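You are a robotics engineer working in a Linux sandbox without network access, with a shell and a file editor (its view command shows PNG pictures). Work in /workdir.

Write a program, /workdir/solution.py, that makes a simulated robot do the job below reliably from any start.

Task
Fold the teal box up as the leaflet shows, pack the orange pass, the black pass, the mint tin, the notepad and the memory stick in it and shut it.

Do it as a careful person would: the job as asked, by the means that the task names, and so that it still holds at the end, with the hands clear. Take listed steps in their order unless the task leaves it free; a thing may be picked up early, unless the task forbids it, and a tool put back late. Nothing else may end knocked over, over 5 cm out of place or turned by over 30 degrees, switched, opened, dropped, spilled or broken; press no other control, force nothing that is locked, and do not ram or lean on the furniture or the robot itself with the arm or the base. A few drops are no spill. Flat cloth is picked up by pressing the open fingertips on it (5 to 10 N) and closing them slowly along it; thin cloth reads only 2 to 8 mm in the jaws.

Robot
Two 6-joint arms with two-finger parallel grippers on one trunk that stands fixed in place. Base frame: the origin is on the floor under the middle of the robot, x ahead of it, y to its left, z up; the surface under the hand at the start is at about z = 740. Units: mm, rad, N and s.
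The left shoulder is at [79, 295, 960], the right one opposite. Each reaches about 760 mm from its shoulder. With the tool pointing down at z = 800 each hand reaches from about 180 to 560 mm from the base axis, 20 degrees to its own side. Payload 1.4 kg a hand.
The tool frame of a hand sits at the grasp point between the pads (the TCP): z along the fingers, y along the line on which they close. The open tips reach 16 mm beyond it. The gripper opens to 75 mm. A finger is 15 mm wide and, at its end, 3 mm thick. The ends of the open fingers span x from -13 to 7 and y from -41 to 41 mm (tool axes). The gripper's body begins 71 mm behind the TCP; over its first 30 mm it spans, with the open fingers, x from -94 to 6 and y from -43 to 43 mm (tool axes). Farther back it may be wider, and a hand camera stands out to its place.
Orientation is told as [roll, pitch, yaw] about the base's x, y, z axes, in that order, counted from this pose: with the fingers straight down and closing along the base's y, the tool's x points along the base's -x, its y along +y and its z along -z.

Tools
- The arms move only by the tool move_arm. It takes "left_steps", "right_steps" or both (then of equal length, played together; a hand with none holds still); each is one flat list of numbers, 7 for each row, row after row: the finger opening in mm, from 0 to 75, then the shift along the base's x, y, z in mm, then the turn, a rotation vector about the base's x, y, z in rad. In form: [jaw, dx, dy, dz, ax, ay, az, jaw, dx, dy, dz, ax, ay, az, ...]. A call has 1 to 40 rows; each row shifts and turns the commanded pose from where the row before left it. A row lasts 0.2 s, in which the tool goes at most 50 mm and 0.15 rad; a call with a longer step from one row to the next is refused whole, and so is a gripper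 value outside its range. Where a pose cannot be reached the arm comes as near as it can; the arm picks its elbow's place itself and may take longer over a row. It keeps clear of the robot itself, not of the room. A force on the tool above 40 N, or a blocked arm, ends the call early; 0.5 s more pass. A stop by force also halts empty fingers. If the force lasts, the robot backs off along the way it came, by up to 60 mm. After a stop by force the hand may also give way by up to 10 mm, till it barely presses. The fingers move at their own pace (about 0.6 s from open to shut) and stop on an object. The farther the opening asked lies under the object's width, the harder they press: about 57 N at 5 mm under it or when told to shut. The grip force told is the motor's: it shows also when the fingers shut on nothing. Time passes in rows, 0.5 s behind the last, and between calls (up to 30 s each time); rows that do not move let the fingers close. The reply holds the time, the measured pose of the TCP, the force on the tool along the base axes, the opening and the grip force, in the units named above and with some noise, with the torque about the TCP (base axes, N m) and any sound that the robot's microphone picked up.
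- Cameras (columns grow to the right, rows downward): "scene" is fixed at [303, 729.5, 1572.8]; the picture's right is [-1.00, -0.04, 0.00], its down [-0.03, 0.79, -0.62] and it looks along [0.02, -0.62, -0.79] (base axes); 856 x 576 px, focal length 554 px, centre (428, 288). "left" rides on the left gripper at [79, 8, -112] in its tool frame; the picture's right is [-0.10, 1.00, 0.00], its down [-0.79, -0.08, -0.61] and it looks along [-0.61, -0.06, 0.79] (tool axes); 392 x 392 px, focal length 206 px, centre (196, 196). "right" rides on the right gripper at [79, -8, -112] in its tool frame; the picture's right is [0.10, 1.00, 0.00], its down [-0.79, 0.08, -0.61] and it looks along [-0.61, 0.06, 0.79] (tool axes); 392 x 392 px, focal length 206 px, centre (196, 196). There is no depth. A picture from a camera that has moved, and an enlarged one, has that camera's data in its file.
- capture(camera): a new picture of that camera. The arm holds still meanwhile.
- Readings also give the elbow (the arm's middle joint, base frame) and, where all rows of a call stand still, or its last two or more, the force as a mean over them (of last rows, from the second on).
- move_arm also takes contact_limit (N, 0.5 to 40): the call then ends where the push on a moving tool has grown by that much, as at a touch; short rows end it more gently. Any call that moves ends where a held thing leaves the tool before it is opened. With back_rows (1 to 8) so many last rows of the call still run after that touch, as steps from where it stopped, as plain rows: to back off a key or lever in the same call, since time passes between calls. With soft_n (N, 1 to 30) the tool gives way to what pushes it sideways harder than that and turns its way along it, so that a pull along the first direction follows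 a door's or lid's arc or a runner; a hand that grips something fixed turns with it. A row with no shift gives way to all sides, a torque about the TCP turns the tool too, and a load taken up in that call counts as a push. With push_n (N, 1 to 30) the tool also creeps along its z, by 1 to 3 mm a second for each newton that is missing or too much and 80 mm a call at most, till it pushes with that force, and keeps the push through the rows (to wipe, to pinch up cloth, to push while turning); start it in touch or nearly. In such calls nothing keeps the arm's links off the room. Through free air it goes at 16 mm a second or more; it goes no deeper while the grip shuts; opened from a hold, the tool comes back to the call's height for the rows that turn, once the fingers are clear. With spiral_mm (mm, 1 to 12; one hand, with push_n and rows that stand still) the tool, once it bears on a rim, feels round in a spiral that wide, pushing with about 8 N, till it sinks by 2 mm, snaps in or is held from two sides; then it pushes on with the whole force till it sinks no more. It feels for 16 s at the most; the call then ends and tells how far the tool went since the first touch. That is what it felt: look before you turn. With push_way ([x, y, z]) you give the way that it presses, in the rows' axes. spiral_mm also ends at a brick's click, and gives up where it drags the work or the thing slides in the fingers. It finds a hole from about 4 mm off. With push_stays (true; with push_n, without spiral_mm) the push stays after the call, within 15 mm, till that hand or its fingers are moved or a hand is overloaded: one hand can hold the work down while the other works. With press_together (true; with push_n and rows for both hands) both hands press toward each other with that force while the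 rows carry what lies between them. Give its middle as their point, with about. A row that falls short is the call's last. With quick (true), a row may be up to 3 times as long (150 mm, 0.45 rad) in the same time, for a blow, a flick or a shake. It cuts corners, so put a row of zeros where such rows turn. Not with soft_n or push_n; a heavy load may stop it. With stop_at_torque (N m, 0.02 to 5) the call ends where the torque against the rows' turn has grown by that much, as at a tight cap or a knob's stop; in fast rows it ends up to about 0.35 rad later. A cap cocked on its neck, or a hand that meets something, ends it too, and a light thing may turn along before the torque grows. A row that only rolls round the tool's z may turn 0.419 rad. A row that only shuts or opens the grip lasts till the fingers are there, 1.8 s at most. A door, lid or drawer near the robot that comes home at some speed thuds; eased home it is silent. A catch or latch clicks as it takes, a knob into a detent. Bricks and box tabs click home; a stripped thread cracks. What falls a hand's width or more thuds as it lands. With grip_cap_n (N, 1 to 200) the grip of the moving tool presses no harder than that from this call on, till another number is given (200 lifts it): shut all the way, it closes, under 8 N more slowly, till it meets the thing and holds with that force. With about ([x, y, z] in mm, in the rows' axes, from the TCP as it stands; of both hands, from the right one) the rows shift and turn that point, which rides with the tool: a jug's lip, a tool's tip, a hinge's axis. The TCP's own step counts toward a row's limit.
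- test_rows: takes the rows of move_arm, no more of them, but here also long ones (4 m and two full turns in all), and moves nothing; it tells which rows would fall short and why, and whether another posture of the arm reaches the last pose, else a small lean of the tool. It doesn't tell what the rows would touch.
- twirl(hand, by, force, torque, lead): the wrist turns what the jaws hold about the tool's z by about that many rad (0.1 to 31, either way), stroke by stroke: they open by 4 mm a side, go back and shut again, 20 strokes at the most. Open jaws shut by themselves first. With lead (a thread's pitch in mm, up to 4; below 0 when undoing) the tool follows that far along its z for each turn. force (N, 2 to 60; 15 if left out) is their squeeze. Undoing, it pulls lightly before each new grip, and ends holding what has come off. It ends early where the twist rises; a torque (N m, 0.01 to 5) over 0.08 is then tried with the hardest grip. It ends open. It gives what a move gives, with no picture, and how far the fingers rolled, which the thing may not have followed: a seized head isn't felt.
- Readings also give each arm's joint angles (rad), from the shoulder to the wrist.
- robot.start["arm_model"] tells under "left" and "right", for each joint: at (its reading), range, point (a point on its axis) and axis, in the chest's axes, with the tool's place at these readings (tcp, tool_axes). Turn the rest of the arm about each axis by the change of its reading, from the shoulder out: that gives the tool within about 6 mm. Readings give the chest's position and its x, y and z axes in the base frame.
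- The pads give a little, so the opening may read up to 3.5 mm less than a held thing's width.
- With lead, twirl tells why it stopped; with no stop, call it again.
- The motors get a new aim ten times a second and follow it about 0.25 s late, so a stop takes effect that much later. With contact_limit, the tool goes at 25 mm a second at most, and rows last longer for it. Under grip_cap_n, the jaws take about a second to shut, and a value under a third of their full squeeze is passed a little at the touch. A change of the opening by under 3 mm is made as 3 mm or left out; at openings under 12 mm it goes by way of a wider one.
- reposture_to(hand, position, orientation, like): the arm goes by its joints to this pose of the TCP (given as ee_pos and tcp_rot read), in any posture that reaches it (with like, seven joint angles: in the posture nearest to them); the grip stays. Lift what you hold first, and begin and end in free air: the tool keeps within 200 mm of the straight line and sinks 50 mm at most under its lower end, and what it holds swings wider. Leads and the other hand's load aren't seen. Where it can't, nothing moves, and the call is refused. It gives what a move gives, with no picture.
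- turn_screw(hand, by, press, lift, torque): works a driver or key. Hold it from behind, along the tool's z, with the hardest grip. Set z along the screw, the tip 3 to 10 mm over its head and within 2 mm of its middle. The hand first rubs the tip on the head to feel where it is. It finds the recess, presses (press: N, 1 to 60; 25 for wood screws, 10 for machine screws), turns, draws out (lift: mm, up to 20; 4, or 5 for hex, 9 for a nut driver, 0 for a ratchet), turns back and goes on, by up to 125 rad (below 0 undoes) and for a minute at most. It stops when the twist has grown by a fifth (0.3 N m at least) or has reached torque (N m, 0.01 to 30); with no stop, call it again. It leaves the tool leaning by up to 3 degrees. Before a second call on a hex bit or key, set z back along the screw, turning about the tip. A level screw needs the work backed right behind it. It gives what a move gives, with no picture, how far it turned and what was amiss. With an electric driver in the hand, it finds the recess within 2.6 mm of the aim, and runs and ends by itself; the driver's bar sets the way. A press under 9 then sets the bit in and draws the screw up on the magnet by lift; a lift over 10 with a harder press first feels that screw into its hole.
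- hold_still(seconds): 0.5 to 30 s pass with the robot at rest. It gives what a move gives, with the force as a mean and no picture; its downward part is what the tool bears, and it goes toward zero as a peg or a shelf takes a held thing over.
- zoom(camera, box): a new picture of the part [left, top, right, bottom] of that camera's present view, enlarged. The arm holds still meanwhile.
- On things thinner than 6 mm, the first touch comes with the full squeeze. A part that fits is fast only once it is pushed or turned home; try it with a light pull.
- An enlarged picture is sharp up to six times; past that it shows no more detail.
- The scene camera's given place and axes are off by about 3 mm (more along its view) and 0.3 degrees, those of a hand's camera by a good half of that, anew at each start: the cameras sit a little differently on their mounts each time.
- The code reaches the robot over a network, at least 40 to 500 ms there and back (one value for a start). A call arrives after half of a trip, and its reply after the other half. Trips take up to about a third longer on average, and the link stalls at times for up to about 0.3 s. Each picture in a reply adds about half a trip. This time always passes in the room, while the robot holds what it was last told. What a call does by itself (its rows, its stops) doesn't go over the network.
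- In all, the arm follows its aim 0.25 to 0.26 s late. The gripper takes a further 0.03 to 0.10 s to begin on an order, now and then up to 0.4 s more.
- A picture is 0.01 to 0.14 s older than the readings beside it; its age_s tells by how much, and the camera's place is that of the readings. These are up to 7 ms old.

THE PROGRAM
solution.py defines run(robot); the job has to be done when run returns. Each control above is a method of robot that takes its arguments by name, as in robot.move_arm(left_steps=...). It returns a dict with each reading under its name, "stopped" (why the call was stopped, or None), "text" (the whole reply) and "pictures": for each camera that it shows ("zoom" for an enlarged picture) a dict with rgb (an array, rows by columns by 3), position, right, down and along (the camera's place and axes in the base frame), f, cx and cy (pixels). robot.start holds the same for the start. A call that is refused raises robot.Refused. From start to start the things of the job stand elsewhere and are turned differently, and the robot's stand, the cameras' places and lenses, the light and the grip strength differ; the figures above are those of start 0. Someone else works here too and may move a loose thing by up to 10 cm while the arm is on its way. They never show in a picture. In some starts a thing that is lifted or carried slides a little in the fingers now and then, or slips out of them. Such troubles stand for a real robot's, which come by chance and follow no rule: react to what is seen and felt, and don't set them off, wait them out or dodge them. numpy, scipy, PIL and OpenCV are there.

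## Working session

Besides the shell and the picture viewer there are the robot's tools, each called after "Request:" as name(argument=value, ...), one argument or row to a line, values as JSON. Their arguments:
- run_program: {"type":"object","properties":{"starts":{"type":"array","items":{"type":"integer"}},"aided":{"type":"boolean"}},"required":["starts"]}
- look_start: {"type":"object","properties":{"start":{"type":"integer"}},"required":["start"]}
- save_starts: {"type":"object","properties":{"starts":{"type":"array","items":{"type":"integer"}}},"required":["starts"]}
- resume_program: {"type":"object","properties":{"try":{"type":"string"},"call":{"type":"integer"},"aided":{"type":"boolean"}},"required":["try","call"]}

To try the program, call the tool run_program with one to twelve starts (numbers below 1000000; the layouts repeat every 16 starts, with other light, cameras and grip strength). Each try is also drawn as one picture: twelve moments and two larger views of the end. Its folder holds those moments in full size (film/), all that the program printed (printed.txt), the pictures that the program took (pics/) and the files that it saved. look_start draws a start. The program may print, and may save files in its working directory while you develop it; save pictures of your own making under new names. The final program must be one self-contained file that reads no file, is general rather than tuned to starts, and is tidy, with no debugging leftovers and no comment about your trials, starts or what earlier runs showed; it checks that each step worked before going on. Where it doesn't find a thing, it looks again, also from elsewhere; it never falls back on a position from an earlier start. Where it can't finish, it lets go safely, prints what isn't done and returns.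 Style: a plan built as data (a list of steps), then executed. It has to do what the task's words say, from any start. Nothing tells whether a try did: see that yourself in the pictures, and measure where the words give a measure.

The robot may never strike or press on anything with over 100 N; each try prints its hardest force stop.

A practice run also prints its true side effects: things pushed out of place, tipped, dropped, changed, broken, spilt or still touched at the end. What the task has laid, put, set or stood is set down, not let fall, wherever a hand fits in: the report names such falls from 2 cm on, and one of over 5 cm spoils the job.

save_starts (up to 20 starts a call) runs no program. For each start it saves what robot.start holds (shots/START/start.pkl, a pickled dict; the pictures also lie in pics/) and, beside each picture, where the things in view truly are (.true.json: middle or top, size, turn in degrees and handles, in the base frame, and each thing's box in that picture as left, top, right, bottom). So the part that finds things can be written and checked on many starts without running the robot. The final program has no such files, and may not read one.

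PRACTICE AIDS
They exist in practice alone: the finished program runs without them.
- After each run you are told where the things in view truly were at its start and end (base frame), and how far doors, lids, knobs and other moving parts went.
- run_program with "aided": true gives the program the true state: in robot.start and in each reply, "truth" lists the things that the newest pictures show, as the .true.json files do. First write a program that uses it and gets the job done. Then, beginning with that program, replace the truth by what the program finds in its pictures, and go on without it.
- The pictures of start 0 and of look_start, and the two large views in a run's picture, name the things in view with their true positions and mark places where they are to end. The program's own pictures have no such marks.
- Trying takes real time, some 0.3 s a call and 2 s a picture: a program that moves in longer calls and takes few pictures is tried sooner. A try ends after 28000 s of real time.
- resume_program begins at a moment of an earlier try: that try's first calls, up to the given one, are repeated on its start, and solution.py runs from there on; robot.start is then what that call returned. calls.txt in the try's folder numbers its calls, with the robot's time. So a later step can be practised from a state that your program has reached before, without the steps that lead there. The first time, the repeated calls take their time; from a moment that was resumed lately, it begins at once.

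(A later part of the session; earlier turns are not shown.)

```bash
cd /workdir/dev; sed -n 260,766p work.py
```

```text
        job.room.box = job.room.box.folded(expected)
        angles = job.room.box.angles
        job.eyes.see({names: limits for names, limits in self.ranges.items() if angles.get(names, 0) < limits[1] + 30})


class Fold(Step):
    """One hand lifts a short panel by its edge, stroke by stroke, and then bends it over."""
    tries, squeezes = 20, (12, 15, 9, 18)

    def ways(self, box, room):
        strokes, flat = [], box.folded(dict.fromkeys(self.names, 0))
        straight = [y for x, y in PANELS[self.names[-1]][3] if x == LENGTH[self.names[-1]]]
        for how in grid((-90, 90), (-20, -12, 0, 12, 20), (-26, -13, 0, 13, 26) if self.name == "wall top" else (-40, -20, 0, 20, 40)):
            fingers = Straddle(flat, self.name, *how)
            jaw = fingers.length + 14
            land = fingers.land(6, jaw)[-1]
            bend = fingers.rocking(14, jaw)[2:5:2] + [fingers.pry(14, jaw - 4)[-1], fingers.over(12, 120)]
            bend += [fingers.over(44, 125), fingers.over(44, self.peak)] * (self.peak > 120)
            if min(straight) + 10 < fingers.along < max(straight) - 10:
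                strokes.append(Stroke(jaw, [PANELS[self.name][0], *self.names], abs(fingers.lean) / 40 + abs(fingers.along) / 1000, how,
                                      come=[land.hover(80)], bend=[land] + bend))
        return Ways(strokes), None

    def do(self, job):
        (work,) = job.approach(self)
        fingers = Straddle(Box(work.move @ HOME, job.room.box.angles), self.name, *work.how)
        rest = (self.lift if fingers.angle < 52 else self.bend)(job.hands, job.hands.arm[work.hand], fingers)
        job.hands.follow(work.hand, [Point(job.hands.arm[work.hand].goal).hover(70)] + work.come)
        self.check(job, dict.fromkeys(self.names, max(rest, fingers.angle) / len(self.names)))

    def lift(self, hands, arm, fingers):
        back, flat = 14, fingers.angle < 8
        width = back + fingers.span
        *down, met = fingers.meet(back, width)
        hands.follow(arm.hand, down)
        shift = (NUDGE - hands.trace(arm.hand, met, 2)) * met.way
        arm.trim, fingers.box = np.zeros(6), Box(pose(shift) @ fingers.box.frame, fingers.box.angles)
        self.squeezes = self.squeezes[1:] + self.squeezes[:1]
        for less in (0, 3.2, 6.4):
            stand = fingers.point(back, -3.5 if flat else -1, width - less, press=24 if flat else 21, thrust=3)
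            hands.follow(arm.hand, [stand] + [stand._replace(jaw=stand.jaw - 3.2)] * 2, grip_cap_n=self.squeezes[-1] if flat else 15)
            say("  stand", np.linalg.norm(shift).round(1), round(width), arm.width, arm.squeeze, hands.lag(arm.hand).round(), hands.body.reply[arm.hand + "_contact_force"])
            if arm.squeeze > 4 or not flat:
                break
        widths = [round(width), arm.width]  # DEV
        for _ in range(0 if flat else 5):
            if back + 0.6 * fingers.length < arm.width < width + 1:
                width = arm.width - 2
                hands.follow(arm.hand, fingers.rocking(back, arm.width))
                widths.append(arm.width)  # DEV
        upright = arm.width <= back + 0.74 * fingers.length
        if upright:
            hands.follow(arm.hand, [fingers.point(back, -1, width, thrust=2, squeeze=5) for width in np.arange(arm.width, back + 3, -4)])
            widths.append(arm.width)  # DEV
        hands.follow(arm.hand, fingers.pry(back, arm.width, 24 if flat else 19))
        if arm.squeeze > 3:
            hands.body.wait(5)
        say("  lift", *widths, arm.width, "G", hands.body.reply[arm.hand + "_grip_force"])
        hands.follow(arm.hand, fingers.release(back, 27, arm.width, min(back + fingers.span + 13, 75)))
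        return rest_after(112 if upright else fingers.angle + 35)

    def bend(self, hands, arm, fingers):
        back = min(46, 66 - fingers.span)
        closing = [fingers.point(back, 0, width, squeeze=1) for width in np.arange(70, back + 2, -5)]
        over = [fingers.over(back, angle) for angle in np.arange(self.peak, 89, -6)]
        hands.follow(arm.hand, fingers.land(back, 75) + closing + over[::-1] + over[:1] * 2, grip_cap_n=18)
        hands.body.wait(9)
        say("  bend", arm.width, tangle(self.name), "G", hands.body.reply[arm.hand + "_grip_force"])
        hands.follow(arm.hand, over[1::2] + fingers.release(back, 0, back + 2, 75))
        self.peak = min(self.peak + 3, 172)
        return rest_after(self.peak)


class Push(Step):
    """One hand pushes an ear or a raised side far over and keeps it there a while; the other holds the box."""

    @property
    def ears(self):
        return [name for name, panel in PANELS.items() if panel[0] == self.name]

    @property
    def result(self):
        return super().result | (dict.fromkeys(self.ears, -30) or {PANELS[self.name][0]: 86})

    @property
    def ranges(self):
        bent_back = self.ears or [self.name.replace("front", "back")]
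        return dict.fromkeys(bent_back, (-55, 15)) | {self.name: (-45 * ("ear" in self.name), 110)}

    def ways(self, box, room):
        name, strokes = self.name, []
        if "ear" in name:
            box = box.folded({PANELS[name][0]: 85})
            holds = wall_holds(box, PANELS[name][0])
            options = [(tool(yaw, *lean), (40, np.sign(box.poses[name][2, 1]) * 4), lean[0] / 150, (yaw, *lean))
                       for yaw, lean in grid(range(0, 360, 45), [(0, 0)] + grid((18, 28), range(0, 360, 45)))]
        else:
            holds = floor_holds(box, box.folded({name: self.peak}))
            options = [(leaning(box.creases[name], yaw, -lean, tilt), (40, along), (abs(tilt) + abs(lean - 10)) / 150 + abs(abs(yaw) - 90) / 300, (yaw, lean, tilt, along))
                       for yaw, lean, tilt, along in grid((-120, -90, -60, 60, 90, 120), (-10, 0, 10, 20), (-18, 0, 18), (-45, 0, 45))]
        for r, spot, dislike, how in options:
            push = pushing(box, name, self.peak, r, spot)
            after = sprung(box, push[-1].box)
            back = [point.clear(FREE, 10) for point in pushing(after.folded({name: after.angles[name] - 10}), name, self.peak, r, spot, 3)[2::-1]]
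            first, last = (point.clear(-14 * unit(point.way * (1, 1, 0))) for point in (push[0], back[-1]))
            strokes.append(Stroke(0, [name], dislike, how, come=[first.hover(85), first], push=push, leave=back + [last, last.hover(85)]))
        return Ways(strokes), holds

    def do(self, job):
        work, hold = job.take_hold(self)
        job.hands.follow(work.hand, work.push[:-2])
        job.hands.trace(work.hand, work.push[-2])
        job.hands.trace(work.hand, work.push[-1], 1)
        job.body.wait(11)
        say("  push", self.peak, tangle(self.name), "trim", job.hands.arm[work.hand].trim[:3].round())
        job.let_go(work, hold)
        self.check(job, self.result)
        if self.lack(job.room) < 15:
            self.peak = min(self.peak + 4 + self.lack(job.room), 168)


class RaiseFront(Step):
    """One hand takes the inner wall and draws the front wall up by it."""
    ranges = {"front wall": (0, 90), FRONT[1:]: (10, 120)}

    def ways(self, box, room):
        crease, strokes = box.creases[self.name], []
        front, slope = box.angles[self.name], sum(box.angles[name] for name in FRONT)
        for how in grid((-90, 90), (-18, 0, 18), (-25, 0, 25), (105, 115, 125)):
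            yaw, tilt, along, last = how

            def point(front, slope, pull, jaw):
                state = box.folded({self.name: front} | dict.fromkeys(FRONT[1:], (slope - front) / 2))
                grip = at(put(state.poses["inner wall"], (34, along, 0)), leaning(crease, yaw, slope - 90, tilt))
                return Point(grip, state.poses[self.name][:3, :3] @ (pull / 2, 0, pull), 6, state, state.poses[self.name][:3, 2], jaw)
            first, end = point(front, slope, 0, 26), point(self.result[self.name], 90, 0, 26)
            lift = [point(angle, np.interp(angle, (0, self.peak), (90, last)), 4, 1) for angle in np.linspace(front, self.peak, 6)[1:]]
            above = first.clear(-45 * first.pose[:3, 2])
            strokes.append(Stroke(26, FRONT, abs(tilt) / 100 + (125 - last) / 150, how, come=[above.hover(), above], reach=[first],
                                  lift=lift, leave=[end._replace(jaw=1)] + [end] * 4 + [end.hover(115)]))
        return Ways(strokes), floor_holds(box, lift[-1].box, 20)

    def do(self, job):
        work, hold = job.take_hold(self)
        job.hands.follow(work.hand, work.reach + [work.reach[0]._replace(jaw=1)] * 5 + work.lift[:-1], grip_cap_n=20)
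        job.hands.trace(work.hand, work.lift[-1], 2)
        say("  front", *map(tangle, FRONT), job.hands.arm[work.hand].width)
        job.let_go(work, hold)
        self.check(job, self.result)


class RollIn(Step):
    """One finger rolls the inner wall over the ears while the other backs the front wall; the palm presses the tabs home."""
    result, names, tries = LATCHED, FRONT, 9
    ranges = {"front wall": (20, 95), FRONT[1:]: (30, 170)}

    def ways(self, box, room):
        crease, strokes = box.creases[self.name], []
        outward, done = crease[:3, 0], box.folded(self.result)
        front, least = box.angles[self.name], box.angles["wall top"] + box.angles["inner wall"]
        # the front wall's angle, the bend of its top, the spot on the inner wall, the tool's lean, the other finger's gap and its push
        steps = [(front, least, 22, 36, 45, 0), ((front + 66) / 2, (least + 96) / 2, 24, 36, 45, 0), (66, 96, 26, 36, 42, 0),
                 (68, 96, 27, 36, 30, 0), (70, 96, 28, 36, 20, 0), (72, 95, 28, 36, 10, 0), (76, 92, 28, 36, 0, 4), (90, 80, 28, 36, 0, 6),
                 (90, 100, 28, 26, 0, 3), (89, 118, 28, 15, 1, 0), (90, 135, 33, 8, 2, 0), (90, 148, 40, -2, 1, 0), (90, 153, 46, -11, 0, 0)]
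        for yaw in (-90, 90):
            side, roll = np.sign(leaning(crease, yaw, 0, 0)[:, 0] @ crease[:3, 1]), []
            for angle, bend, spot, lean, slack, backing in steps if least < 150 else [(90, least, 40, 0, 25, 0), steps[-1]]:
                bend = max(bend, least if least > 150 else min(least, 184 - angle))
                state = box.folded({self.name: angle, "wall top": bend / 2, "inner wall": bend / 2})
                r, normal = leaning(crease, yaw, -lean, 0), state.poses["inner wall"][:3, 2]
                tip = put(state.poses["inner wall"], (spot, side * 45, -CARD / 2))
                across = r[:, 1] * np.sign(r[:, 1] @ outward)
                wall = state.poses[self.name]
                to_rim = put(wall, (LENGTH[self.name], 0, -CARD / 2)) - tip
                width = min(max(to_rim @ across, to_rim @ wall[:3, 2] / min(across @ wall[:3, 2], -0.3)) + slack, 75)
                heel = vec(-np.clip(20 * r[2, 0], -6, 6), -np.sign(r[:, 1] @ outward) * (width / 2 + 3 * np.clip((110 - bend) / 40, 0, 1)), 16)
                push = np.clip((bend - least) / 10, 0, 5) * (normal if slack > 5 else normal * UP) - backing * outward
                roll.append(Point(at(tip, r, heel), push, 5, state, normal, width))
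            # the fingertips' place and height, their swing outward and along the wall, the pace, the jaws
            astride = [Point(at(put(crease, (out, side * 45, height)), leaning(crease, yaw, swing, side * tilt)), FREE, pace, done, FREE, jaw, PALM)
                       for out, height, swing, tilt, pace, jaw in ((0, 12, 11, 0, 3, 6.5), (-3.4, 10, 0, 0, 1, 6.5), (-3.4, 14, 0, 0, 6, 13),
                       (-3.4, 18, 0, 10, 6, 13), (-3.4, 23, 0, 21, 6, 13), (-3.4, 18, 0, 21, 6, None), (-3.4, 24, 0, 21, 6, 24))]
            first = roll[0].clear(-15 * roll[0].way * (1, 1, 0))
            strokes.append(Stroke(75, (*FRONT, "left front ear", "right front ear", "palm"), 0, (yaw,), come=[first.hover(125), first], roll=roll,
                                  pinch=astride[:2], tilt=astride[2:5], seat=astride[5:6], leave=astride[6:] * 3 + [astride[6].hover(95)]))
        return Ways(strokes), floor_holds(box, done)

    def do(self, job):
        work, hold = job.take_hold(self)
        hands, hand, arm = job.hands, work.hand, job.hands.arm[work.hand]
        hands.follow(hand, work.roll, grip_cap_n=20)
        say("  roll", arm.width, *map(tangle, FRONT), hands.lag(hand).round())
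        for again in (False, True, True) if np.hypot(*hands.lag(hand)[:2]) < 11 else ():
            if 14 <= arm.width < 30 or not again:
                hands.follow(hand, [work.pinch[0]._replace(jaw=arm.width + 12)] * 4 * again + work.pinch[:1] * 4, grip_cap_n=36)
                say("  swung", arm.width, *map(tangle, FRONT), hands.lag(hand).round())
                hands.follow(hand, work.pinch[1:] * 3)
                say("  pinch", arm.width, *map(tangle, FRONT), hands.lag(hand).round())
        if arm.width < 14 and hands.lag(hand)[2] > -27:
            hands.follow(hand, [work.pinch[1]._replace(jaw=13)] * 3)
            hands.follow(hand, work.tilt)
            self.seat(hands, arm, work.seat[0])
        else:
            work.leave = [work.roll[-1].clear(FREE)._replace(jaw=75)] * 4 + work.come[:1]
        job.let_go(work, hold)
        self.check(job, {self.name: 55, "wall top": 50, "inner wall": 50})

    def seat(self, hands, arm, point):
        """Presses the wall's top till the tabs click, while a light grip keeps them over their slots."""
        def press(jaw, cap):
            raised = point.clear(5 * UP, 6)
            hands.follow(arm.hand, [raised] + [raised._replace(jaw=13)] * 3 + [raised._replace(jaw=jaw)] * 5, grip_cap_n=cap)
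            hands.follow(arm.hand, [point._replace(push=-force * UP) for force in (0, 24, 24, 28, 28, 31, 31, 0)])
            say("  seat", jaw, arm.width, arm.squeeze, *map(tangle, FRONT), hands.body.heard)

        for jaw, cap in [(6.5, 12), (8.8, 36), (0, 12)] * 4:
            if hands.body.heard.count("click") < 2:
                press(jaw, cap)
        press(10, 36)

    def check(self, job, expected):
        if "click" in job.body.heard:
            job.room.box = job.room.box.folded(LATCHED)
            job.eyes.see()
        else:
            super().check(job, expected)
            if job.room.box.angles[self.name] > 80:
                job.room.box = job.room.box.folded({"wall top": 60, "inner wall": 95})


class RaiseBack(Step):
    """One hand takes the lid by a wing and draws it up, and the back wall with it, so that its crease gives."""
    result = {"back wall": 14, "lid": -3}
    ranges = {"back wall": (0, 45)}

    def ways(self, box, room):
        crease, strokes = box.creases[self.name], []
        for wing, last in grid(("left lid wing", "right lid wing"), (0, 12, 24)):
            def point(back, pull, jaw):
                state = box.folded({self.name: back})
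                r = leaning(crease, 180, np.interp(back, (0, 80), (-15, last)), 0)
                spot = put(state.poses[wing], (30, 8 if "left" in wing else -8, 0))
                return Point(at(spot, r, (0, 0, 6)), state.poses["lid"][:3, :3] @ (pull, 0, pull), 8, state, FREE, jaw)
            first, end = point(box.angles[self.name], 0, 28), point(22, 0, 28)
            lift = [point(back, pull, 1) for back, pull in ((15, 2), (30, 2), (45, 2), (self.peak, 2), (40, 0), (22, 0))]
            strokes.append(Stroke(28, [wing], (24 - last) / 150, (wing, last), come=[first.clear(-60 * first.pose[:3, 2]), first],
                                  lift=lift, leave=[end] * 4 + [end.clear(-70 * end.pose[:3, 2])]))
        return Ways(strokes), floor_holds(box, lift[3].box, 20, grid((-60, 0, 60), (-35, 0)))

    def do(self, job):
        work, hold = job.take_hold(self)
        job.hands.follow(work.hand, [work.come[-1]._replace(jaw=1)] * 5, grip_cap_n=20)
        job.hands.follow(work.hand, work.lift)
        job.let_go(work, hold)
        self.check(job, self.result)


class StandBack(Step):
    """One hand pushes the lid till the back wall stands upright, and keeps it there a while; the other holds the box down."""
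    result = {"back wall": 42, "lid": 0}
    ranges = {"back wall": (10, 70), "lid": (-10, 20)}
    names = ("back wall", "lid")

    def ways(self, box, room):
        # The fingertips have to get under the lid's end, so they aim low.
        strokes, box = [], box.folded({self.name: min(box.angles[self.name], RaiseBack.result[self.name])})
        for dislike, how, _, come, swing in lid_pushes(box, lid_path(box)[:-2]):
            strokes.append(Stroke(0, LID, dislike, how, come=come, swing=swing, leave=[point.clear(FREE, 10) for point in (come + swing)[::-1]]))
        return Ways(strokes), floor_holds(box, swing[-1].box, 20, grid((-60, 0, 60), (-35, 0)))

    def do(self, job):
        work, hold = job.take_hold(self)
        job.hands.follow(work.hand, work.swing)
        job.body.wait(5)
        say("  stood", lstate(), job.hands.lag(work.hand).round())
        job.let_go(work, hold)
        self.check(job, self.result)


@dataclass
class Fetch:
    """A thing that lies at the end of the arms' reach is put nearer."""
    name: str
    ahead, tries, result = 0, 5, {}

    def lack(self, room):
        return float(stretch(room.things[self.name]) > 535)

    def do(self, job):
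        job.eyes.inspect(self.name)
        job.bring(self.name)
        job.eyes.inspect(self.name)

    def check(self, job, expected):
        job.eyes.see()
        job.eyes.inspect(self.name)


@dataclass
class Pack(Fetch):
    """A hand lays a thing on the box's floor, at a place and a yaw of the box's axes, clear of the lid's wings and flap."""
    place: tuple
    yaw: float
    tries = 8

    def goals(self, frame):
        return [(frame @ pose((*self.place, CARD), rot(np.radians(self.yaw + half) * UP)), 0) for half in (0, 180)]

    def ways(self, box, room):
        goals = self.goals(box.frame)
        return carries(box, self.name, goals[0][0], goals[:1], hands=[nearer(room.things[self.name][:3, 3])]), None

    def lack(self, room):
        u, v, _ = put(inv(room.box.frame), footprint(self.name, room.things[self.name])).T
        return max(np.abs(u).max() - 94, -76 - v.min(), v.max() - 88, self.name not in room.laid)

    def do(self, job):
        def spare(frame):
            points = footprint(self.name, self.goals(frame)[0][0])
            return min([6] + [off_block(points, room.things[other], size).min() for other in room.laid - {self.name} for size in blocks(other)])

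        room = job.room
        job.eyes.inspect(self.name)
        frames = [room.box.frame @ pose((aside, 0, 0)) for aside in range(-6, 7, 2)]
        if not job.carry(self.name, self.goals(max(frames, key=lambda frame: spare(frame) - distance(frame, room.box.frame) / 3))):
            job.bring(self.name)


class Shut(Step):
    """One hand pushes the back wall up and the lid over; the other holds the front wall, then tucks the flap in behind it."""
    result = dict.fromkeys((*LID, "left back ear", "right back ear"), 91)
    ranges = {("back wall", "lid"): (0, 184), "back wall": (0, 92), "lid": (-10, 94)}
    names, tries = ("back wall", "lid"), 4

    def ways(self, box, room):
        return Ways(list(self.swings(box))), Ways(list(self.tucks(box)))

    def swings(self, box):
        back, lid = box.angles["back wall"], box.angles["lid"]
        bent = [(back, lid, 145), (max(back, 70), lid, 145), (92, 58, 145), (91, 58, 110)]
        steps, behind, palm = (lid_path(box), 50, ()) if lid < 12 else (bent, 130, ("palm",))
        for dislike, how, point, come, swing in lid_pushes(box, steps + [(90, 57, 60)], behind):
            shut = [point(90, angle, 60)._replace(pace=3) for angle in (65, 67, 72, 76, 81, 86, 91)]
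            yield Stroke(0, LID + palm, dislike, how, come=come, swing=swing, lower=shut[:5], shut=shut[5:])

    def tucks(self, box):
        front = box.creases["front wall"]
        # the fingertips' place before the front wall and their height, their push, their pace
        path = ((16, 70, 0, 10), (26, 105, 0, 10), (5, 102.5, 0, 6), (-16.5, 87, 3.5, 6), (-15, 73, 3, 3), (-13.5, 63, 3, 3),
                (-12, 61, 2, 2.5), (8, 66.5, 0, 4), (58, 98, 0, 15))
        for how in grid((-90, 90), (-18, 0, 18), (-45, 0, 45)):
            yaw, tilt, along = how
            r = leaning(front, yaw, -47, tilt)
            press = Point(tiptoe(put(front, (-3.6, along, 55.5)), r), -15 * UP, 8, box)
            points = [Point(at(put(front, (out, along, height)), r), -force * front[:3, 0], pace, box) for out, height, force, pace in path]
            yield Stroke(0, (*FRONT, "left front ear", "right front ear"), abs(tilt) / 100 + abs(along) / 500, how,
                         come=[press.hover(100)], rise=points[:2], tuck=points[2:7], leave=points[7:], press=[press])

    def do(self, job):
        work, hold = job.take_hold(self)
        hands = job.hands
        hands.follow(work.hand, work.swing)
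        say("  swing", lstate(), hands.lag(work.hand).round())
        tucked = hands.lag(work.hand)[2] > -18 and self.tuck(job, work, hold)
        hands.follow(hold.hand, hold.leave)
        if tucked:
            hands.follow(work.hand, work.shut + [work.shut[-1]._replace(push=-10 * UP)] * 2)
            job.body.wait(12)
            say("  91", lstate(), hands.lag(work.hand).round())
            hands.relax(work.hand, work.shut[-1].lifting())
        hands.relax(work.hand, [point.clear(FREE) for point in (work.come + work.swing)[::-1]])
        self.check(job, self.result if tucked else {"back wall": 35, "lid": 30})

    def tuck(self, job, work, hold):
        """Brings the lid down while a finger pushes the flap in, the farther the longer it stands on the wall. Tells if it went in."""
        def sunk():
            return hands.lag(work.hand)[2] > max(-6, hands.lag(hold.hand)[2] - 12)

        hands, arm = job.hands, job.hands.arm[work.hand]
        job.room.box = job.room.box.folded({"back wall": 90, "lid": 57})
        job.eyes.see({"lid": (48, 66)}, visits=0)
        plate, late = job.room.box.poses["lid"], np.radians(np.clip(56.5 - job.room.box.angles["lid"], -3, 3))
        work.lower, work.shut = ([point.placed(pose(113 * late * plate[:3, 2])) for point in part] for part in (work.lower, work.shut))
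        hands.follow(hold.hand, [hold.press[0].clear(3 * UP)] + hold.rise)
        for lid, flap in zip(work.lower, hold.tuck):
            hands.together({work.hand: [lid], hold.hand: [flap]})
            if hands.lag(work.hand)[2] < -1 and lid.box.angles["lid"] < 74:
                arm.trim[2] = max(arm.trim[2] + hands.lag(work.hand)[2] - 1, -12)
                hands.follow(work.hand, [lid])
            say("  tuck", lstate(), hands.lag(work.hand).round(), hands.lag(hold.hand).round())
        for more in range(4, 29, 4):
            if not sunk():
                hands.together({work.hand: [work.lower[2]], hold.hand: [flap.placed(pose(more * unit(flap.push)))] * 2})
                hands.follow(work.hand, [lid])
                say("  more", lstate(), hands.lag(work.hand).round(), hands.lag(hold.hand).round())
        if sunk():
            return True
        hands.relax(work.hand, work.swing[-1:])
        return False


class SetBack(Step):
    """One hand pushes the shut box by its near side till all of it stands on the table."""
    result, ranges, tries = {}, Shut.ranges, 3

    def lack(self, room):
        return room.edge - room.box.corners()[..., 0].min() - self.enough

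    def ways(self, box, room):
        facing, strokes = room.box.frame[0, 0], []
        side = "left side" if facing > 0 else "right side"
        inward = -box.creases[side][:3, 0]
        shift = inward * min((self.lack(room) + 25) / abs(facing), 120)
        after = Box(pose(shift) @ box.frame, box.angles)
        for how in grid((-120, -90, -60, -30, 30, 60, 90, 120), (-14, -4, 6, 16), (-15, 0, 15)):
            yaw, lean, tilt = how
            r = leaning(box.creases[side], yaw, -lean, tilt)
            met = Point(touching(box, side, r, put(box.poses[side], (28, 0, 0)), -inward), FREE, 5, box)
            first, last = met.clear(-15 * inward), met.clear(shift, 5)._replace(box=after)
            back = last.clear(-15 * inward, 8)
            strokes.append(Stroke(0, NAMES, (16 - lean + abs(tilt)) / 150, how, come=[first.hover(100), first],
                                  push=[met, last], leave=[back, back.hover(100)]))
        return Ways(strokes), None

    def do(self, job):
        (work,) = job.approach(self)
        job.hands.follow(work.hand, work.come + work.push + work.leave)
        self.check(job, self.result)


PACKING = [
    Pack("orange pass", place=(-55, -21), yaw=0),
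    Pack("black pass", place=(55, -21), yaw=0),
    Pack("mint tin", place=(-37, 56), yaw=0),
    Pack("notepad", place=(39, 56), yaw=0),
    Pack("memory stick", place=(0, -10), yaw=90),
]
EARS = [
    Push("left front ear", peak=142, enough=74, ahead=1),
    Push("left back ear", peak=158, enough=87),
    Push("right front ear", peak=137, enough=74, ahead=1),
    Push("right back ear", peak=158, enough=87),
]
WINGS = [
    Fold("right lid wing", peak=157, enough=87),
    Fold("left lid wing", peak=161, enough=87),
]
# A step that comes a second time is looked at afresh, and done again only if it has come undone.
PLAN = [
    *[Fetch(step.name) for step in PACKING],
    Fold("right side", peak=112, enough=50, ahead=1),
    Push("right side", peak=155, enough=86),
    Fold("left side", peak=112, enough=50, ahead=1),
    Push("left side", peak=155, enough=86),
    *EARS,
    Fold("wall top", peak=112, enough=48, ahead=6),
    *EARS,
    RaiseFront("front wall", peak=80, enough=25),
    RollIn("front wall", enough=265),
    *WINGS,
    Fold("lid flap", peak=133, enough=72),
    *WINGS,
    RaiseBack("back wall", peak=58, enough=8, ahead=12),
    StandBack("back wall", enough=28),
    *PACKING,
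    *PACKING,
    Shut("lid", enough=174),
    SetBack("box", enough=12),
    Shut("lid", enough=170),
]


def run(robot):
    job, plan = Job(robot), copy.deepcopy(PLAN)
    try:
        job.eyes.survey()
        execute(job, plan)
    except Exception as trouble:
        print(f"Not done: {', '.join(f'{type(step).__name__} {step.name}' for step in plan)}; {trouble}.")
        job.hands.retreat()


def execute(job, plan):
    """Takes the steps off the plan as they get done."""
    while plan:
        step = plan[0]
        if stage(job, plan): return  # DEV
        job.content, job.failed = 0.55, []
        job.ahead = [coming for coming in plan[1:1 + step.ahead] if coming not in job.done]
        doubtful = step in job.done
        for _ in range(step.tries):
            try:
                if doubtful:
                    step.check(job, {})
                if step.lack(job.room) <= 0:
                    break
                doubtful = False
                step.do(job)
            except Trouble:
                say("TROUBLE", sys.exc_info()[1])
                doubtful = True
                job.failed += job.chosen
                job.hands.retreat()
        if step.lack(job.room) > 6:
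            raise Trouble(f"the {step.name} doesn't stay as it should")
        job.done.append(plan.pop(0))
    job.hands.only()
```

```bash
cd /workdir/dev; cat ways.py; cat flp.py corr.py dry.py
```

```text
# ---------------------------------------------------------------- ways to work on the box

PALM = vec(-98, 0, -62)
NUDGE = 3.0


def leaning(crease, yaw, out, along):
    """The tool turned by yaw in a level crease's axes, its fingers swung outward and along the crease (degrees)."""
    return crease[:3, :3] @ rot((0, -np.radians(out), 0)) @ rot((np.radians(along), 0, 0)) @ tool(yaw)


def standing(point, r):
    """The pose in which the closed fingers stand on a point."""
    return at(point + UP * (16 * r[2, 2] - (FINGER_EDGES @ r[2]).min()), r)


def tiptoe(point, r):
    """The pose in which the lowest edge of the closed fingers stands on a point."""
    heights = FINGER_EDGES @ r[2]
    return at(point, r, np.average(FINGER_EDGES, 0, np.exp(2 * (heights.min() - heights))))


def touching(box, name, r, tip, way):
    """The pose in which the closed fingers, slid back along way from the place tip, just touch a panel."""
    edges = FINGER_EDGES @ r.T
    origin = tip - r[:, 2] * 16
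    origin[2] = tip[2] - edges[:, 2].min()
    panel = inv(box.poses[name])
    d = panel[:3, :3] @ way
    t = (BOUNDS[NAMES.index(name)][:, None] - put(panel, origin + edges)) / np.where(np.abs(d) < 1e-6, 1e-6, d)
    enter, leave = t.min(0).max(1), t.max(0).min(1)
    return pose(origin + way * (leave[enter < leave].max() if (enter < leave).any() else 0), r)


def presses(panel, spots, boxes, force, drag=0.0):
    """Ways to press the closed fingers on spots of a flat panel while the box goes through some states."""
    strokes = []
    for yaw, lean in grid(range(0, 360, 45), [(0, 0)] + grid((18, 34), range(0, 360, 45))):
        upright = standing(CARD * UP, tool(yaw, *lean))
        for spot in spots:
            poses = [box.frame @ pose((*spot, 0)) @ upright for box in boxes]
            ways = [FREE] + [unit(b[:3, 3] - a[:3, 3]) for a, b in zip(poses, poses[1:])]
            points = [Point(p, drag * way - force * UP, 8, box) for p, way, box in zip(poses, ways, boxes)]
            strokes.append(Stroke(0, [panel], lean[0] / 400, (*spot, yaw, *lean), come=[points[0].hover()], press=points))
    return Ways(strokes)


def floor_holds(before, after, force=14, spots=grid((-72, -25, 25, 72), (-55, 0, 55))):
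    return presses("floor", spots, [before, after], force)


def wall_holds(box, name):
    """Ways to hold a side between the jaws."""
    strokes = []
    for how in grid((-90, 90), (-32, -16, 0, 16, 32), (-70, -50, 50, 70)):
        yaw, tilt, along = how
        grip = Point(at(put(box.poses[name], (26, along, 0)), leaning(box.creases[name], yaw, box.angles[name] - 90, tilt)), -6 * UP, 10, box)
        strokes.append(Stroke(26, [name], abs(tilt) / 400, how, come=[grip.hover(80)], press=[grip]))
    return Ways(strokes)


class Straddle:
    """Open fingers over a short panel: one stands on its parent, back from the crease, the other moves the panel."""

    def __init__(self, box, name, yaw, lean, along):
        self.box, self.name, self.yaw, self.lean, self.along = box, name, yaw, lean, along
        self.names = FRONT[1:] if name == "wall top" else (name,)
        self.length = sum(LENGTH[name] for name in self.names)
        self.angle = max(sum(box.angles[name] for name in self.names), 0)
        self.span = self.length * np.cos(np.radians(self.angle))

    def point(self, back, swing, width, angle=None, press=21.0, thrust=0.0, squeeze=0.0, rock=0.0):
        crease = self.box.creases[self.name]
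        r = leaning(crease, self.yaw, swing, self.lean + rock)
        heel = vec(-np.clip(20 * r[2, 0] * np.cos(np.radians(swing)), -6, 6), -np.sign(r[:, 1] @ crease[:3, 0]) * (width / 2 + 3), 16)
        state = self.box if angle is None else self.box.folded(dict.fromkeys(self.names, angle / len(self.names)))
        return Point(at(put(crease, (-back - 3, self.along, CARD / 2)), r, heel), -press * UP - thrust * crease[:3, 0], 8,
                     state, -crease[:3, 0], width - squeeze, heel)

    def land(self, back, width):
        return self.point(back, -1, width).landing()

    def meet(self, back, width):
        """Sets the outer fingertip on the table and draws it up against the panel's edge."""
        near, far = (self.point(back + more, -6, width, press=3, thrust=thrust) for more, thrust in ((-9, 0), (NUDGE, 2)))
        raised = pose(UP * ((width + 6) * np.sin(np.radians(6)) - CARD))
        near, far = (point.placed(raised)._replace(contact=point.contact * (1, -1, 1), pace=4) for point in (near, far))
        return near.landing() + [far]

    def pry(self, back, width, press=24):
        """Lifts the panel by the grip of one pad on its edge."""
        return [self.point(back, swing, width, self.angle + swing + 6, min(press, 32 - swing / 2), thrust=3, squeeze=9) for swing in range(0, 28, 3)]

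    def rocking(self, back, width):
        """Lets the gripped edge walk up the pad."""
        return [self.point(back, -1, width, thrust=2, squeeze=10, rock=rock) for rock in (4, 8, 8, 0, -8, -8, 0, 8, 8, 0, -8, -8, 0, 0)]

    def over(self, back, angle):
        """The point at which the moving finger has pushed the panel past upright to an angle."""
        a = np.radians(angle)
        arc = np.degrees(np.arctan2(0.65 * back * np.sin(a) - CARD * np.cos(a), back + 0.65 * back * np.cos(a)))
        swing = min(angle - 90, 30, arc if angle > 130 else 90)
        width = (CARD / 2 * (1 + np.cos(a)) + back * np.sin(a)) / np.sin(a - np.radians(swing))
        return self.point(back, swing, width, angle, squeeze=2)

    def release(self, back, swing, width, jaw):
        opening = [self.point(back, swing, w, press=16) for w in np.linspace(width, jaw, int(max(jaw - width, 0)) // 9 + 2)[1:]]
        return opening + opening[-1:] + opening[-1].lifting()


def pushing(box, name, peak, r, spot, count=8):
    """The points at which the closed fingers push a panel round, at a spot of it."""
    points = []
    for angle in np.r_[np.linspace(box.angles[name], peak - 8, count), peak]:
        state = box.folded({name: angle})
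        way = state.poses[name][:3, 2]
        force = moment(box, name, angle) / spot[0] + ("side" in name) * np.interp(angle, (135, 150), (0, 11))
        points.append(Point(touching(state, name, r, put(state.poses[name], (*spot, 0)), -way), force * way, 6, state, way))
    return points


def lid_point(box, r, along, back, lid, down):
    """The point at which the closed fingers hold the lid in a state, their tips some way under its end."""
    state = box.folded({"back wall": back, "lid": lid})
    plate = state.poses["lid"]
    normal = plate[:3, 2]
    if back + lid < 90:
        end = put(plate, (LENGTH["lid"], along, 0))
        tip, way = end - min(down, end[2] - TABLE - 12) * UP, state.frame[:3, 1]
    else:
        tip, way = put(plate, (LENGTH["lid"] - down, along, 0)), -normal
    return Point(touching(state, "lid", r, tip, way), normal, 10, state, normal)


def lid_path(box):
    """The back wall's angle, the lid's, and how far from the lid's end the fingertips are, as a finger pushes a straight lid over."""
    now = box.angles["back wall"], box.angles["lid"]
    steps = [(30, 0, 26), (50, 7, 32), (70, 10, 38), (88, 12, 42), (90, 28, 46), (90, 43, 52)]
    return [(*now, np.interp(sum(now), (10, 100), (26, 42)))] + [step for step in steps if step[0] + step[1] > sum(now) + 10]


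def lid_pushes(box, steps, behind=50):
    """Ways to push the lid through some steps: a dislike, how, what gives the point for a step, and the points before and on the lid."""
    crease = box.creases["back wall"]
    for how in grid((-90, 90), (32, 40), (-18, 0, 18), (-40, 0, 40)):
        yaw, lean, tilt, along = how
        point = functools.partial(lid_point, box, leaning(crease, yaw, -lean, tilt), along)
        swing = [point(*step) for step in steps]
        first, far = (swing[0].clear(back * crease[:3, 0]) for back in (20, behind))
        yield abs(tilt) / 100 + (lean - 32) / 100 + abs(along) / 500, how, point, [far.hover(115), far, first], swing


def grips(name):
    """Ways to take a thing: the tool's pose in the thing's axes, the width between the jaws, and a dislike."""
    length, breadth, _ = SIZES[name]
    # the jaws' yaw, where the fingertips go, the width, a dislike
    if "pass" in name:
        holds = [(0, (0, 0, 10), 21, 0)]
    elif "stick" in name:
        holds = [(0, (x, 0, 7), breadth, 0) for x in (-16, 16)]
    else:
        holds = [(0, (0, 0, 5), breadth, 0), (90, (0, 0, 5), length, 0.1)]
    options = []
    for (yaw, spot, width, dislike), flip, lean, tilt in grid(holds, (0, 180), range(-36, 37, 12), (0, -12, 12)):
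        if tilt == 0 if abs(lean) < 30 else "pass" not in name:
            r = rot((0, 0, np.radians(yaw + flip))) @ rot((np.radians(tilt), 0, 0)) @ tool(0, lean)
            options.append((standing(spot + UP * abs(r[2, 1]) * width / 3, r), width, dislike + abs(lean) / 150 + abs(tilt) / 50))
    return options


def carries(box, name, start, goals, neighbours=(), hands=HANDS):
    """Ways to carry a thing from its frame to one of some others, each of them with a dislike."""
    strokes = []
    for (grip, width, dislike), (goal, worse) in grid(grips(name), goals):
        take, lay = (Point(frame @ grip, -2 * UP, 5, box) for frame in (start, goal))
        over = [point.hover(85 if frame[2, 3] > TABLE else 52) for point, frame in ((take, start), (lay, goal))]
        fingers = hand_balls(lay.pose, width + 7)[:FINGERS]
        room = min([6] + [(off_block(fingers, frame, size) - RADII[:FINGERS]).min() for other, frame in neighbours for size in blocks(other)])
        strokes.append(Stroke(width + 7, [name, "floor"], dislike + worse - room / 40, (width, goal), come=over[:1], take=[take], over=over[1:], lay=[lay]))
    return Ways(strokes, hands)


def drags(box, name, frame, heading, goals):
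    """Ways to draw a thing along the table to one of some frames, with the closed fingers on its top."""
    strokes = []
    for (goal, dislike), yaw, lean, aside in grid(goals, range(0, 360, 90), (0, 15, 30, 40, 50, 60), (0, -70, 70)):
        top = Point(tiptoe(put(frame, (0, 0, 18)), tool(heading + aside + yaw, lean, heading + aside)), -6 * UP, 6, box)
        shift = gap(frame, goal)[:3]
        end = top.clear(shift, 6)._replace(push=top.push + 3 * unit(shift))
        strokes.append(Stroke(0, [name], dislike + lean / 300 + abs(aside) / 700, (yaw, lean, aside), come=[top.hover()], press=[top, end]))
    return Ways(strokes)
import pickle,glob,re,os
for run in ('105','108','111'):
  for d in sorted(glob.glob(f'/workdir/runs/{run}_start*')):
    L=pickle.load(open(d+'/calls.pkl','rb')); s=open(d+'/log.txt').read()
    st={int(k):int(n) for n,k in re.findall(r'\[(\d+)\] STEP (\d+)',s)}
    if 37 not in st: continue
    tr=[(n,t['now']) for n,name,kw,r in L for t in r.get('truth') or [] if t['name']=='teal box lid flap']
    at=lambda n:[a for k,a in tr if k<=n][-1]
    vals=[at(st[k]) for k in (23,25,26,27,28,29,30,31,32,37)]
    if vals[0]-vals[-1]>2:
        sb=s[s.index('STEP 26'):s.index('STEP 27')]
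        print(os.path.basename(d),*[round(v) for v in vals],'min',min(a for k,a in tr if st[25]<k<st[37]),re.findall(r'settle (.*)',sb)[-1],re.findall(r'stood (.*)',sb)[-1])
import pickle,glob,re,os
rows=[]
for run in ('089','091','101','104','105','108','111'):
  for d in sorted(glob.glob(f'/workdir/runs/{run}_start*')):
    try: L=pickle.load(open(d+'/calls.pkl','rb')); s=open(d+'/log.txt').read()
    except Exception as e: continue
    if 'Shut lid' not in s or 'Fold lid flap' not in s: continue
    last={}
    for n,name,kw,r in L:
        for t in r.get('truth') or []: last[t['name']]=t
    f=s[s.index('Fold lid flap'):]; f=f[:f.index('STEP')]
    bends=re.findall(r'bend \S+ (\S+)',f); rest=re.findall(r'Fl(\d+)~\d+\((\d+)\)',f)
    sh=s[s.index('Shut lid'):]
    g=lambda k: last['teal box '+k]['now']
    sw=re.search(r'swing .*Lw(\d+) Rw(\d+) Fl(\d+)',sh)
    rows.append((int(rest[-1][1]),int(rest[-1][0]),bends,sw and sw.groups(),g('lid'),g('lid flap'),g('wall top'),g('left lid wing'),g('right lid wing'),sh.count(' more'),sh.count('swing'),os.path.basename(d)))
for r in sorted(rows,key=lambda r:r[:2]): print(*r)
from load import *
from lay import truth
LEAF={0:(648,12,-12),1:(620,76,-9),2:(720,-5,0),3:(650,-93,-12),4:(780,-47,12),5:(616,-37,3),6:(740,50,3),7:(686,-58,-15),8:(645,-190,-4),9:(660,-9,-6),10:(698,155,-6),11:(635,184,-3),12:(600,-80,14),13:(586,120,2),14:(656,135,0),15:(635,-25,3)}
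def setup(n):
    class R: start=pickle.load(open(f'../shots/{n}/start.pkl','rb'))
    job=Job(R); T=truth(n); room=job.room
    F=lambda k: flat_pose(*T[k]['centre'][:2],np.radians(T[k]['yaw']))
    room.box=Box(F('teal box')); room.things={k:F(k) for k in LOOKS}
    x,y,a=LEAF[n]; room.things['leaflet']=flat_pose(x,y,np.radians(a))@pose(r=rot((0,np.radians(27),0)))
    room.edge=min(room.box.frame[0,3]-160,*(f[0,3]-30 for f in room.things.values()))
    ac=[f[1,3] for f in room.things.values()]; room.span=min(ac)-60,max(ac)+60
    return job
def dry(n):
    job=setup(n); room=job.room; out=[]; m.say=lambda *a: 0
    def carry(name,goals):
        s,st=job.hands.best(carries(room.box,name,room.things[name],goals),None,np.eye(4),[k for k,f in room.things.items() if f[2,3]>TABLE]) if goals else (0,[])
        if st: room.things[name]=st[0].how[1]
        out.append(f"{name[:3]}{'>' if st and st[0].how[1][2,3]==TABLE else ''}{s*100:.0f}"); return bool(st)
    def slide(frame):
        for name in room.in_the_way(job.path_to(frame)[1:]): job.bring(name,job.path_to(frame))
        if room.in_the_way(job.path_to(frame)[1:],3): out.append('BLOCKED')
        boxes=job.path_to(frame)
        s,_=job.hands.best(presses("lid", grid((-60, 0, 60), (200, 275)), boxes, 9, 4),presses("floor", grid((-55, 0, 55), (-45, 10)), boxes, 9, 4), np.eye(4))
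        out.append(f'[{ints(xyyaw(frame))}:{s*100:.0f}]'); room.box=boxes[-1]
    job.carry=carry; job.hands.arrive=job.hands.follow=lambda *a,**k: 0; job.slide=slide; t=time.time()
    for k,step in enumerate(PLAN):
        job.content,job.ahead=.55,PLAN[k+1:k+1+step.ahead]
        if isinstance(step,Fetch):
            for _ in range(3):
                if step.lack(room)<=0: break
                if isinstance(step,Pack) and carry(step.name,step.goals(room.box.frame)): room.laid.add(step.name); continue
                job.carry=carry; job.hands.arrive=job.hands.follow=lambda *a,**k: 0; f=room.things[step.name]; job.bring(step.name); out.append('bring'+ints(xyyaw(room.things[step.name])[:2]))
            continue
        try: job.settle(step); s=job.hands.best(*step.ways(Box(HOME,room.box.angles),room),room.box.frame@inv(HOME))[0]
        except Trouble: s=-1
        out.append(f"{SHORT[step.name]}{s*100:.0f}"); room.box=room.box.folded(step.result)
    print(n,*out,f'{time.time()-t:.0f}s',flush=True)
if __name__=='__main__':
    for n in sys.argv[1].split(','): dry(int(n))
```

```bash
cd /workdir/dev; python3 flp.py; python3 corr.py | tail -60
```

```text
105_start303 79 79 79 73 73 73 73 73 73 73 min 72.9 [0.97] l(-90, 32, 0, 0) r(-60, -35, 0, 0, 0)  [369.0, -65.0] t0 pz[365.0, 26.0, 794.0] Lid10 Lw91 Rw95 Fl73 T90 [ 3. -0.  3.]
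105_start304 79 79 79 69 69 69 69 69 69 69 min 69.2 [0.92] l(-90, 32, 0, 40) r(-60, -35, 0, 0, 0)  [381.0, -46.0] t0 pz[381.0, 46.0, 794.0] Lid12 Lw90 Fl69 T91 [ 0.  0. -1.]
105_start306 82 82 82 76 76 76 76 76 76 76 min 75.5 [0.92] l(-90, 32, 0, 40) r(-60, -35, 0, 0, 0)  [368.0, -78.0] t0 pz[364.0, 13.0, 794.0] Lid10 Lw91 Fl76 T90 [ 0. -1.  4.]
105_start308 80 80 80 69 69 69 69 69 69 69 min 69.0 [0.7] l(-90, 32, -18, 40) r(0, -35, 45, 18, 45)  [398.0, -41.0] t0 pz[433.0, 46.0, 794.0] Lid7 Lw91 Fl69 T90 [ -6. -11.  -1.]
105_start309 80 80 80 76 76 76 76 76 76 76 min 75.7 [0.98] l(-90, 32, 0, 0) r(-60, -35, 0, 0, 0)  [395.0, -72.0] t0 pz[396.0, 19.0, 794.0] Lid9 Lw91 Rw92 Fl76 T89 [ 2. -1. -2.]
108_start314 77 77 77 72 72 72 72 72 72 72 min 72.3 [1.0] r(90, 32, 0, 0) l(60, -35, 180, 0, 0)  [356.0, 90.0] t0 pz[353.0, -1.0, 794.0] Lid11 Lw95 Fl72 T90 [-1.  2. -2.]
108_start316 81 81 81 76 76 76 76 76 76 76 min 75.9 [1.0] l(-90, 32, 0, 0) r(-60, -35, 0, 0, 0)  [357.0, -121.0] t0 pz[359.0, -30.0, 794.0] Lid10 Lw91 Rw91 Fl76 T90 [ 1. -1.  2.]
108_start317 81 81 81 68 68 68 68 68 68 68 min 68.2 [0.96] l(-90, 32, 0, 0) r(-60, -35, 0, 0, 0)  [362.0, -72.0] t0 pz[362.0, 19.0, 794.0] Lid12 Lw91 Rw93 Fl68 T90 [-3. -0.  4.]
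108_start324 79 79 79 64 64 64 64 64 64 64 min 56.9 [0.88] l(-90, 32, 0, 40) r(0, -35, 0, 18, 0)  [394.0, -33.0] t0 pz[405.0, 58.0, 795.0] Lid6 Lw92 Fl57 T90 [ -4. -10.   1.]
108_start330 76 76 76 70 70 70 70 70 70 70 min 70.3 [1.0] r(90, 32, 0, 0) l(60, -35, 180, 0, 0)  [358.0, 92.0] t0 pz[355.0, 1.0, 794.0] Lid12 Lw95 Fl70 T92 [ 0. 12.  4.]
111_start340 80 80 80 65 65 65 65 65 65 65 min 60.9 [0.7] l(-90, 32, -18, 40) r(0, -35, 45, 18, 45)  [415.0, -24.0] t0 pz[447.0, 62.0, 794.0] Lid7 Lw90 Fl61 T90 [-6. -9.  4.]
111_start342 78 78 78 63 63 63 63 63 63 63 min 56.4 [0.66] l(-90, 32, -18, 40) r(0, -35, 45, 18, 45)  [395.0, -9.0] t0 pz[429.0, 77.0, 794.0] Lid6 Lw91 Fl56 T90 [ -5. -11.   4.]
111_start345 78 78 78 67 67 67 67 67 67 67 min 67.0 [0.77] l(-90, 32, -18, 0) r(0, -35, 45, 18, 45)  [384.0, -47.0] t0 pz[402.0, 45.0, 794.0] Lid8 Lw91 Fl67 T89 [ -4. -10.  -1.]
111_start346 83 83 82 71 71 71 71 71 71 71 min 71.2 [0.99] r(90, 32, 0, 0) l(60, -35, 180, 0, 0)  [357.0, 85.0] t0 pz[354.0, -6.0, 794.0] Lid11 Lw97 Rw90 Fl71 T90 [ 1. -0.  2.]
111_start356 82 82 82 70 70 70 70 70 70 70 min 70.5 [0.88] l(-90, 32, 0, 40) r(0, -35, 0, 18, 0)  [412.0, -30.0] t0 pz[419.0, 62.0, 794.0] Lid6 Lw91 Fl71 T91 [ -5. -12.  -0.]
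111_start358 80 80 80 65 65 65 65 65 65 65 min 64.9 [0.7] l(-90, 32, -18, 40) r(0, -35, 45, 18, 45)  [394.0, -14.0] t0 pz[427.0, 73.0, 794.0] Lid6 Lw91 Fl65 T90 [ -8. -11.   3.]
111_start362 81 81 80 72 72 72 72 72 72 72 min 72.5 [0.92] r(90, 32, 0, -40) l(60, -35, 180, 0, 0)  [350.0, 89.0] t0 pz[348.0, -2.0, 794.0] Lid11 Rw92 Fl72 T90 [-3.  2.  2.]
111_start366 81 81 81 74 74 74 74 74 74 74 min 73.6 [0.62] l(-90, 32, -18, 40) r(-60, -35, 0, 0, 0)  [419.0, 41.0] t0 pz[441.0, 130.0, 795.0] Lid9 Lw91 Fl74 T90 [ 1. -3.  4.]
78 78 ['132.3'] ('90', '94', '78') 93.6 86.3 89.9 90.2 93.8 0 1 091_start61
78 78 ['131.3'] ('91', '95', '78') 93.9 86.0 90.3 90.8 94.8 0 1 101_start95
78 78 ['131.7'] ('91', '92', '63') 93.6 86.2 90.0 90.9 92.3 5 1 111_start342
78 79 ['132.1'] ('90', '93', '78') 92.8 87.0 90.0 90.4 93.4 0 1 089_start64
78 79 ['131.9'] ('91', '91', '78') 92.8 87.0 90.2 91.2 91.3 0 1 101_start82
78 79 ['132.4'] ('90', '91', '78') 94.1 85.8 90.9 90.2 90.9 0 1 101_start85
78 79 ['131.7'] None 92.2 87.5 89.3 90.9 94.4 4 1 111_start345
78 80 ['132.4'] ('90', '92', '78') 93.3 86.6 90.5 90.0 92.2 0 1 089_start65
79 78 ['133.6'] ('96', '91', '79') 93.7 86.1 91.1 95.5 91.3 0 1 089_start74
79 78 ['134.2'] ('91', '95', '73') 93.1 86.8 90.2 91.0 94.9 0 1 105_start303
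79 79 ['133.3'] ('90', '93', '79') 93.7 86.1 90.5 90.1 93.2 0 1 089_start59
79 79 ['133.0'] ('90', '95', '79') 93.8 86.1 90.2 90.0 94.6 0 1 101_start88
79 79 ['133.4'] ('91', '90', '79') 93.4 86.5 90.5 90.8 89.9 0 1 105_start307
79 80 ['133.0'] None 94.1 85.7 90.3 90.3 93.1 0 1 089_start56
79 80 ['133.3'] ('90', '92', '79') 93.9 85.9 88.3 90.0 91.5 0 1 089_start70
79 80 ['133.9'] None 94.1 85.7 90.1 90.9 92.3 0 1 091_start116
79 80 ['133.9'] ('91', '93', '79') 93.9 85.9 90.2 90.9 93.2 0 1 101_start81
79 80 ['133.4'] ('90', '94', '69') 92.6 87.1 91.0 90.4 94.1 0 1 105_start304
79 80 ['132.8'] ('92', '95', '79') 94.1 85.7 90.6 91.4 94.6 0 1 111_start359
79 81 ['134.1'] None 92.5 87.4 89.7 90.5 92.0 0 1 108_start313
79 82 ['133.9'] ('92', '92', '65') 92.0 87.7 90.0 91.7 91.9 4 1 108_start324
80 76 ['135.0'] ('91', '92', '76') 91.5 88.2 89.1 90.8 91.9 0 1 105_start309
80 79 ['134.8'] ('91', '94', '80') 93.4 86.4 90.6 90.8 94.0 0 1 111_start343
80 80 ['134.6'] ('91', '94', '80') 94.2 85.6 90.3 90.8 93.8 0 1 089_start76
80 80 ['135.2'] None 93.5 86.3 90.6 90.7 93.1 0 1 091_start73
80 80 ['135.5'] ('91', '92', '80') 94.1 85.8 89.4 91.1 91.9 0 1 091_start79
80 80 ['134.9'] ('91', '94', '69') 93.0 86.9 89.8 90.8 93.7 5 1 105_start308
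80 80 ['134.5'] ('89', '90', '80') 93.0 86.9 90.2 89.1 89.7 0 1 105_start311
80 80 ['134.3'] ('90', '88', '65') 92.1 87.6 90.1 90.3 88.2 2 1 111_start340
80 80 ['134.7'] ('91', '94', '65') 93.6 86.2 90.3 91.0 94.5 5 1 111_start358
80 81 ['135.6'] ('90', '92', '80') 92.5 87.3 88.2 90.1 91.8 0 1 089_start66
80 81 ['135.9'] ('91', '94', '80') 92.8 87.0 88.8 90.6 94.4 0 1 091_start69
80 81 ['134.3'] ('91', '94', '80') 93.5 86.4 90.1 91.0 94.0 0 1 091_start75
80 81 ['135.7'] ('91', '91', '80') 93.1 86.7 90.0 90.9 91.1 0 1 101_start80
80 81 ['135.3'] ('88', '93', '80') 92.9 87.0 88.6 88.1 93.3 0 1 101_start84
80 81 ['135.4'] ('90', '94', '81') 92.5 87.3 93.2 90.5 94.3 0 1 105_start300
80 81 ['134.6'] ('90', '94', '80') 93.6 86.2 90.0 90.4 94.5 0 1 111_start361
80 106 ['134.8'] ('91', '91', '80') 93.8 86.0 89.9 91.0 91.3 0 1 101_start86
81 78 ['136.2'] ('90', '92', '81') 91.4 88.3 91.4 90.5 92.2 0 1 091_start67
81 80 ['135.9'] ('91', '93', '80') 91.3 88.3 90.3 91.3 93.1 0 1 105_start302
81 80 ['136.1'] ('91', '93', '68') 94.3 85.5 90.5 91.3 93.3 3 1 108_start317
81 81 ['136.7'] ('91', '96', '81') 93.3 86.6 92.2 90.7 95.9 0 1 108_start334
81 81 ['136.5'] ('91', '94', '74') 92.6 87.2 90.3 90.6 93.9 0 1 111_start366
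81 82 ['136.9'] None 93.2 86.7 92.3 90.7 94.7 0 1 091_start103
81 82 ['135.9'] ('91', '92', '80') 94.2 85.7 90.2 90.8 92.4 0 1 101_start92
81 82 ['136.6'] ('90', '95', '81') 93.1 86.7 89.7 89.6 95.0 0 1 111_start350
81 83 ['136.8'] ('91', '93', '81') 93.6 86.3 89.5 91.0 93.4 0 1 108_start315
81 83 ['136.2'] ('96', '92', '72') 93.7 86.1 90.4 95.4 91.6 0 1 111_start362
81 84 ['136.1'] ('91', '91', '76') 93.3 86.5 89.8 90.6 91.4 0 1 108_start316
82 80 ['139.0'] ('91', '94', '82') 94.0 85.8 89.8 90.8 94.4 0 1 101_start83
82 81 ['137.6'] ('91', '92', '76') 93.2 86.7 90.0 91.2 92.3 0 1 105_start306
82 81 ['138.4'] None 92.3 87.4 90.2 90.4 94.6 0 1 108_start318
82 82 ['137.3'] ('90', '95', '82') 92.5 87.4 90.1 89.9 95.0 0 1 105_start305
82 83 ['138.7'] ('90', '92', '83') 93.5 86.3 90.4 89.5 92.2 0 1 105_start310
82 83 ['139.0'] None 93.2 86.7 92.0 91.1 92.2 0 1 108_start214
82 83 ['137.9'] ('90', '93', '82') 94.1 85.7 90.9 90.1 93.2 0 1 108_start312
82 83 ['138.6'] ('91', '97', '70') 91.4 88.3 90.6 91.1 97.1 3 1 111_start356
83 82 ['139.4'] ('90', '95', '82') 91.6 88.1 90.5 90.4 94.6 0 1 089_start78
83 84 ['139.5'] ('97', '90', '71') 88.3 90.4 90.2 97.1 90.4 0 1 111_start346
84 85 ['140.8'] ('90', '94', '84') 93.4 86.5 90.4 90.5 94.0 0 1 108_start326
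```

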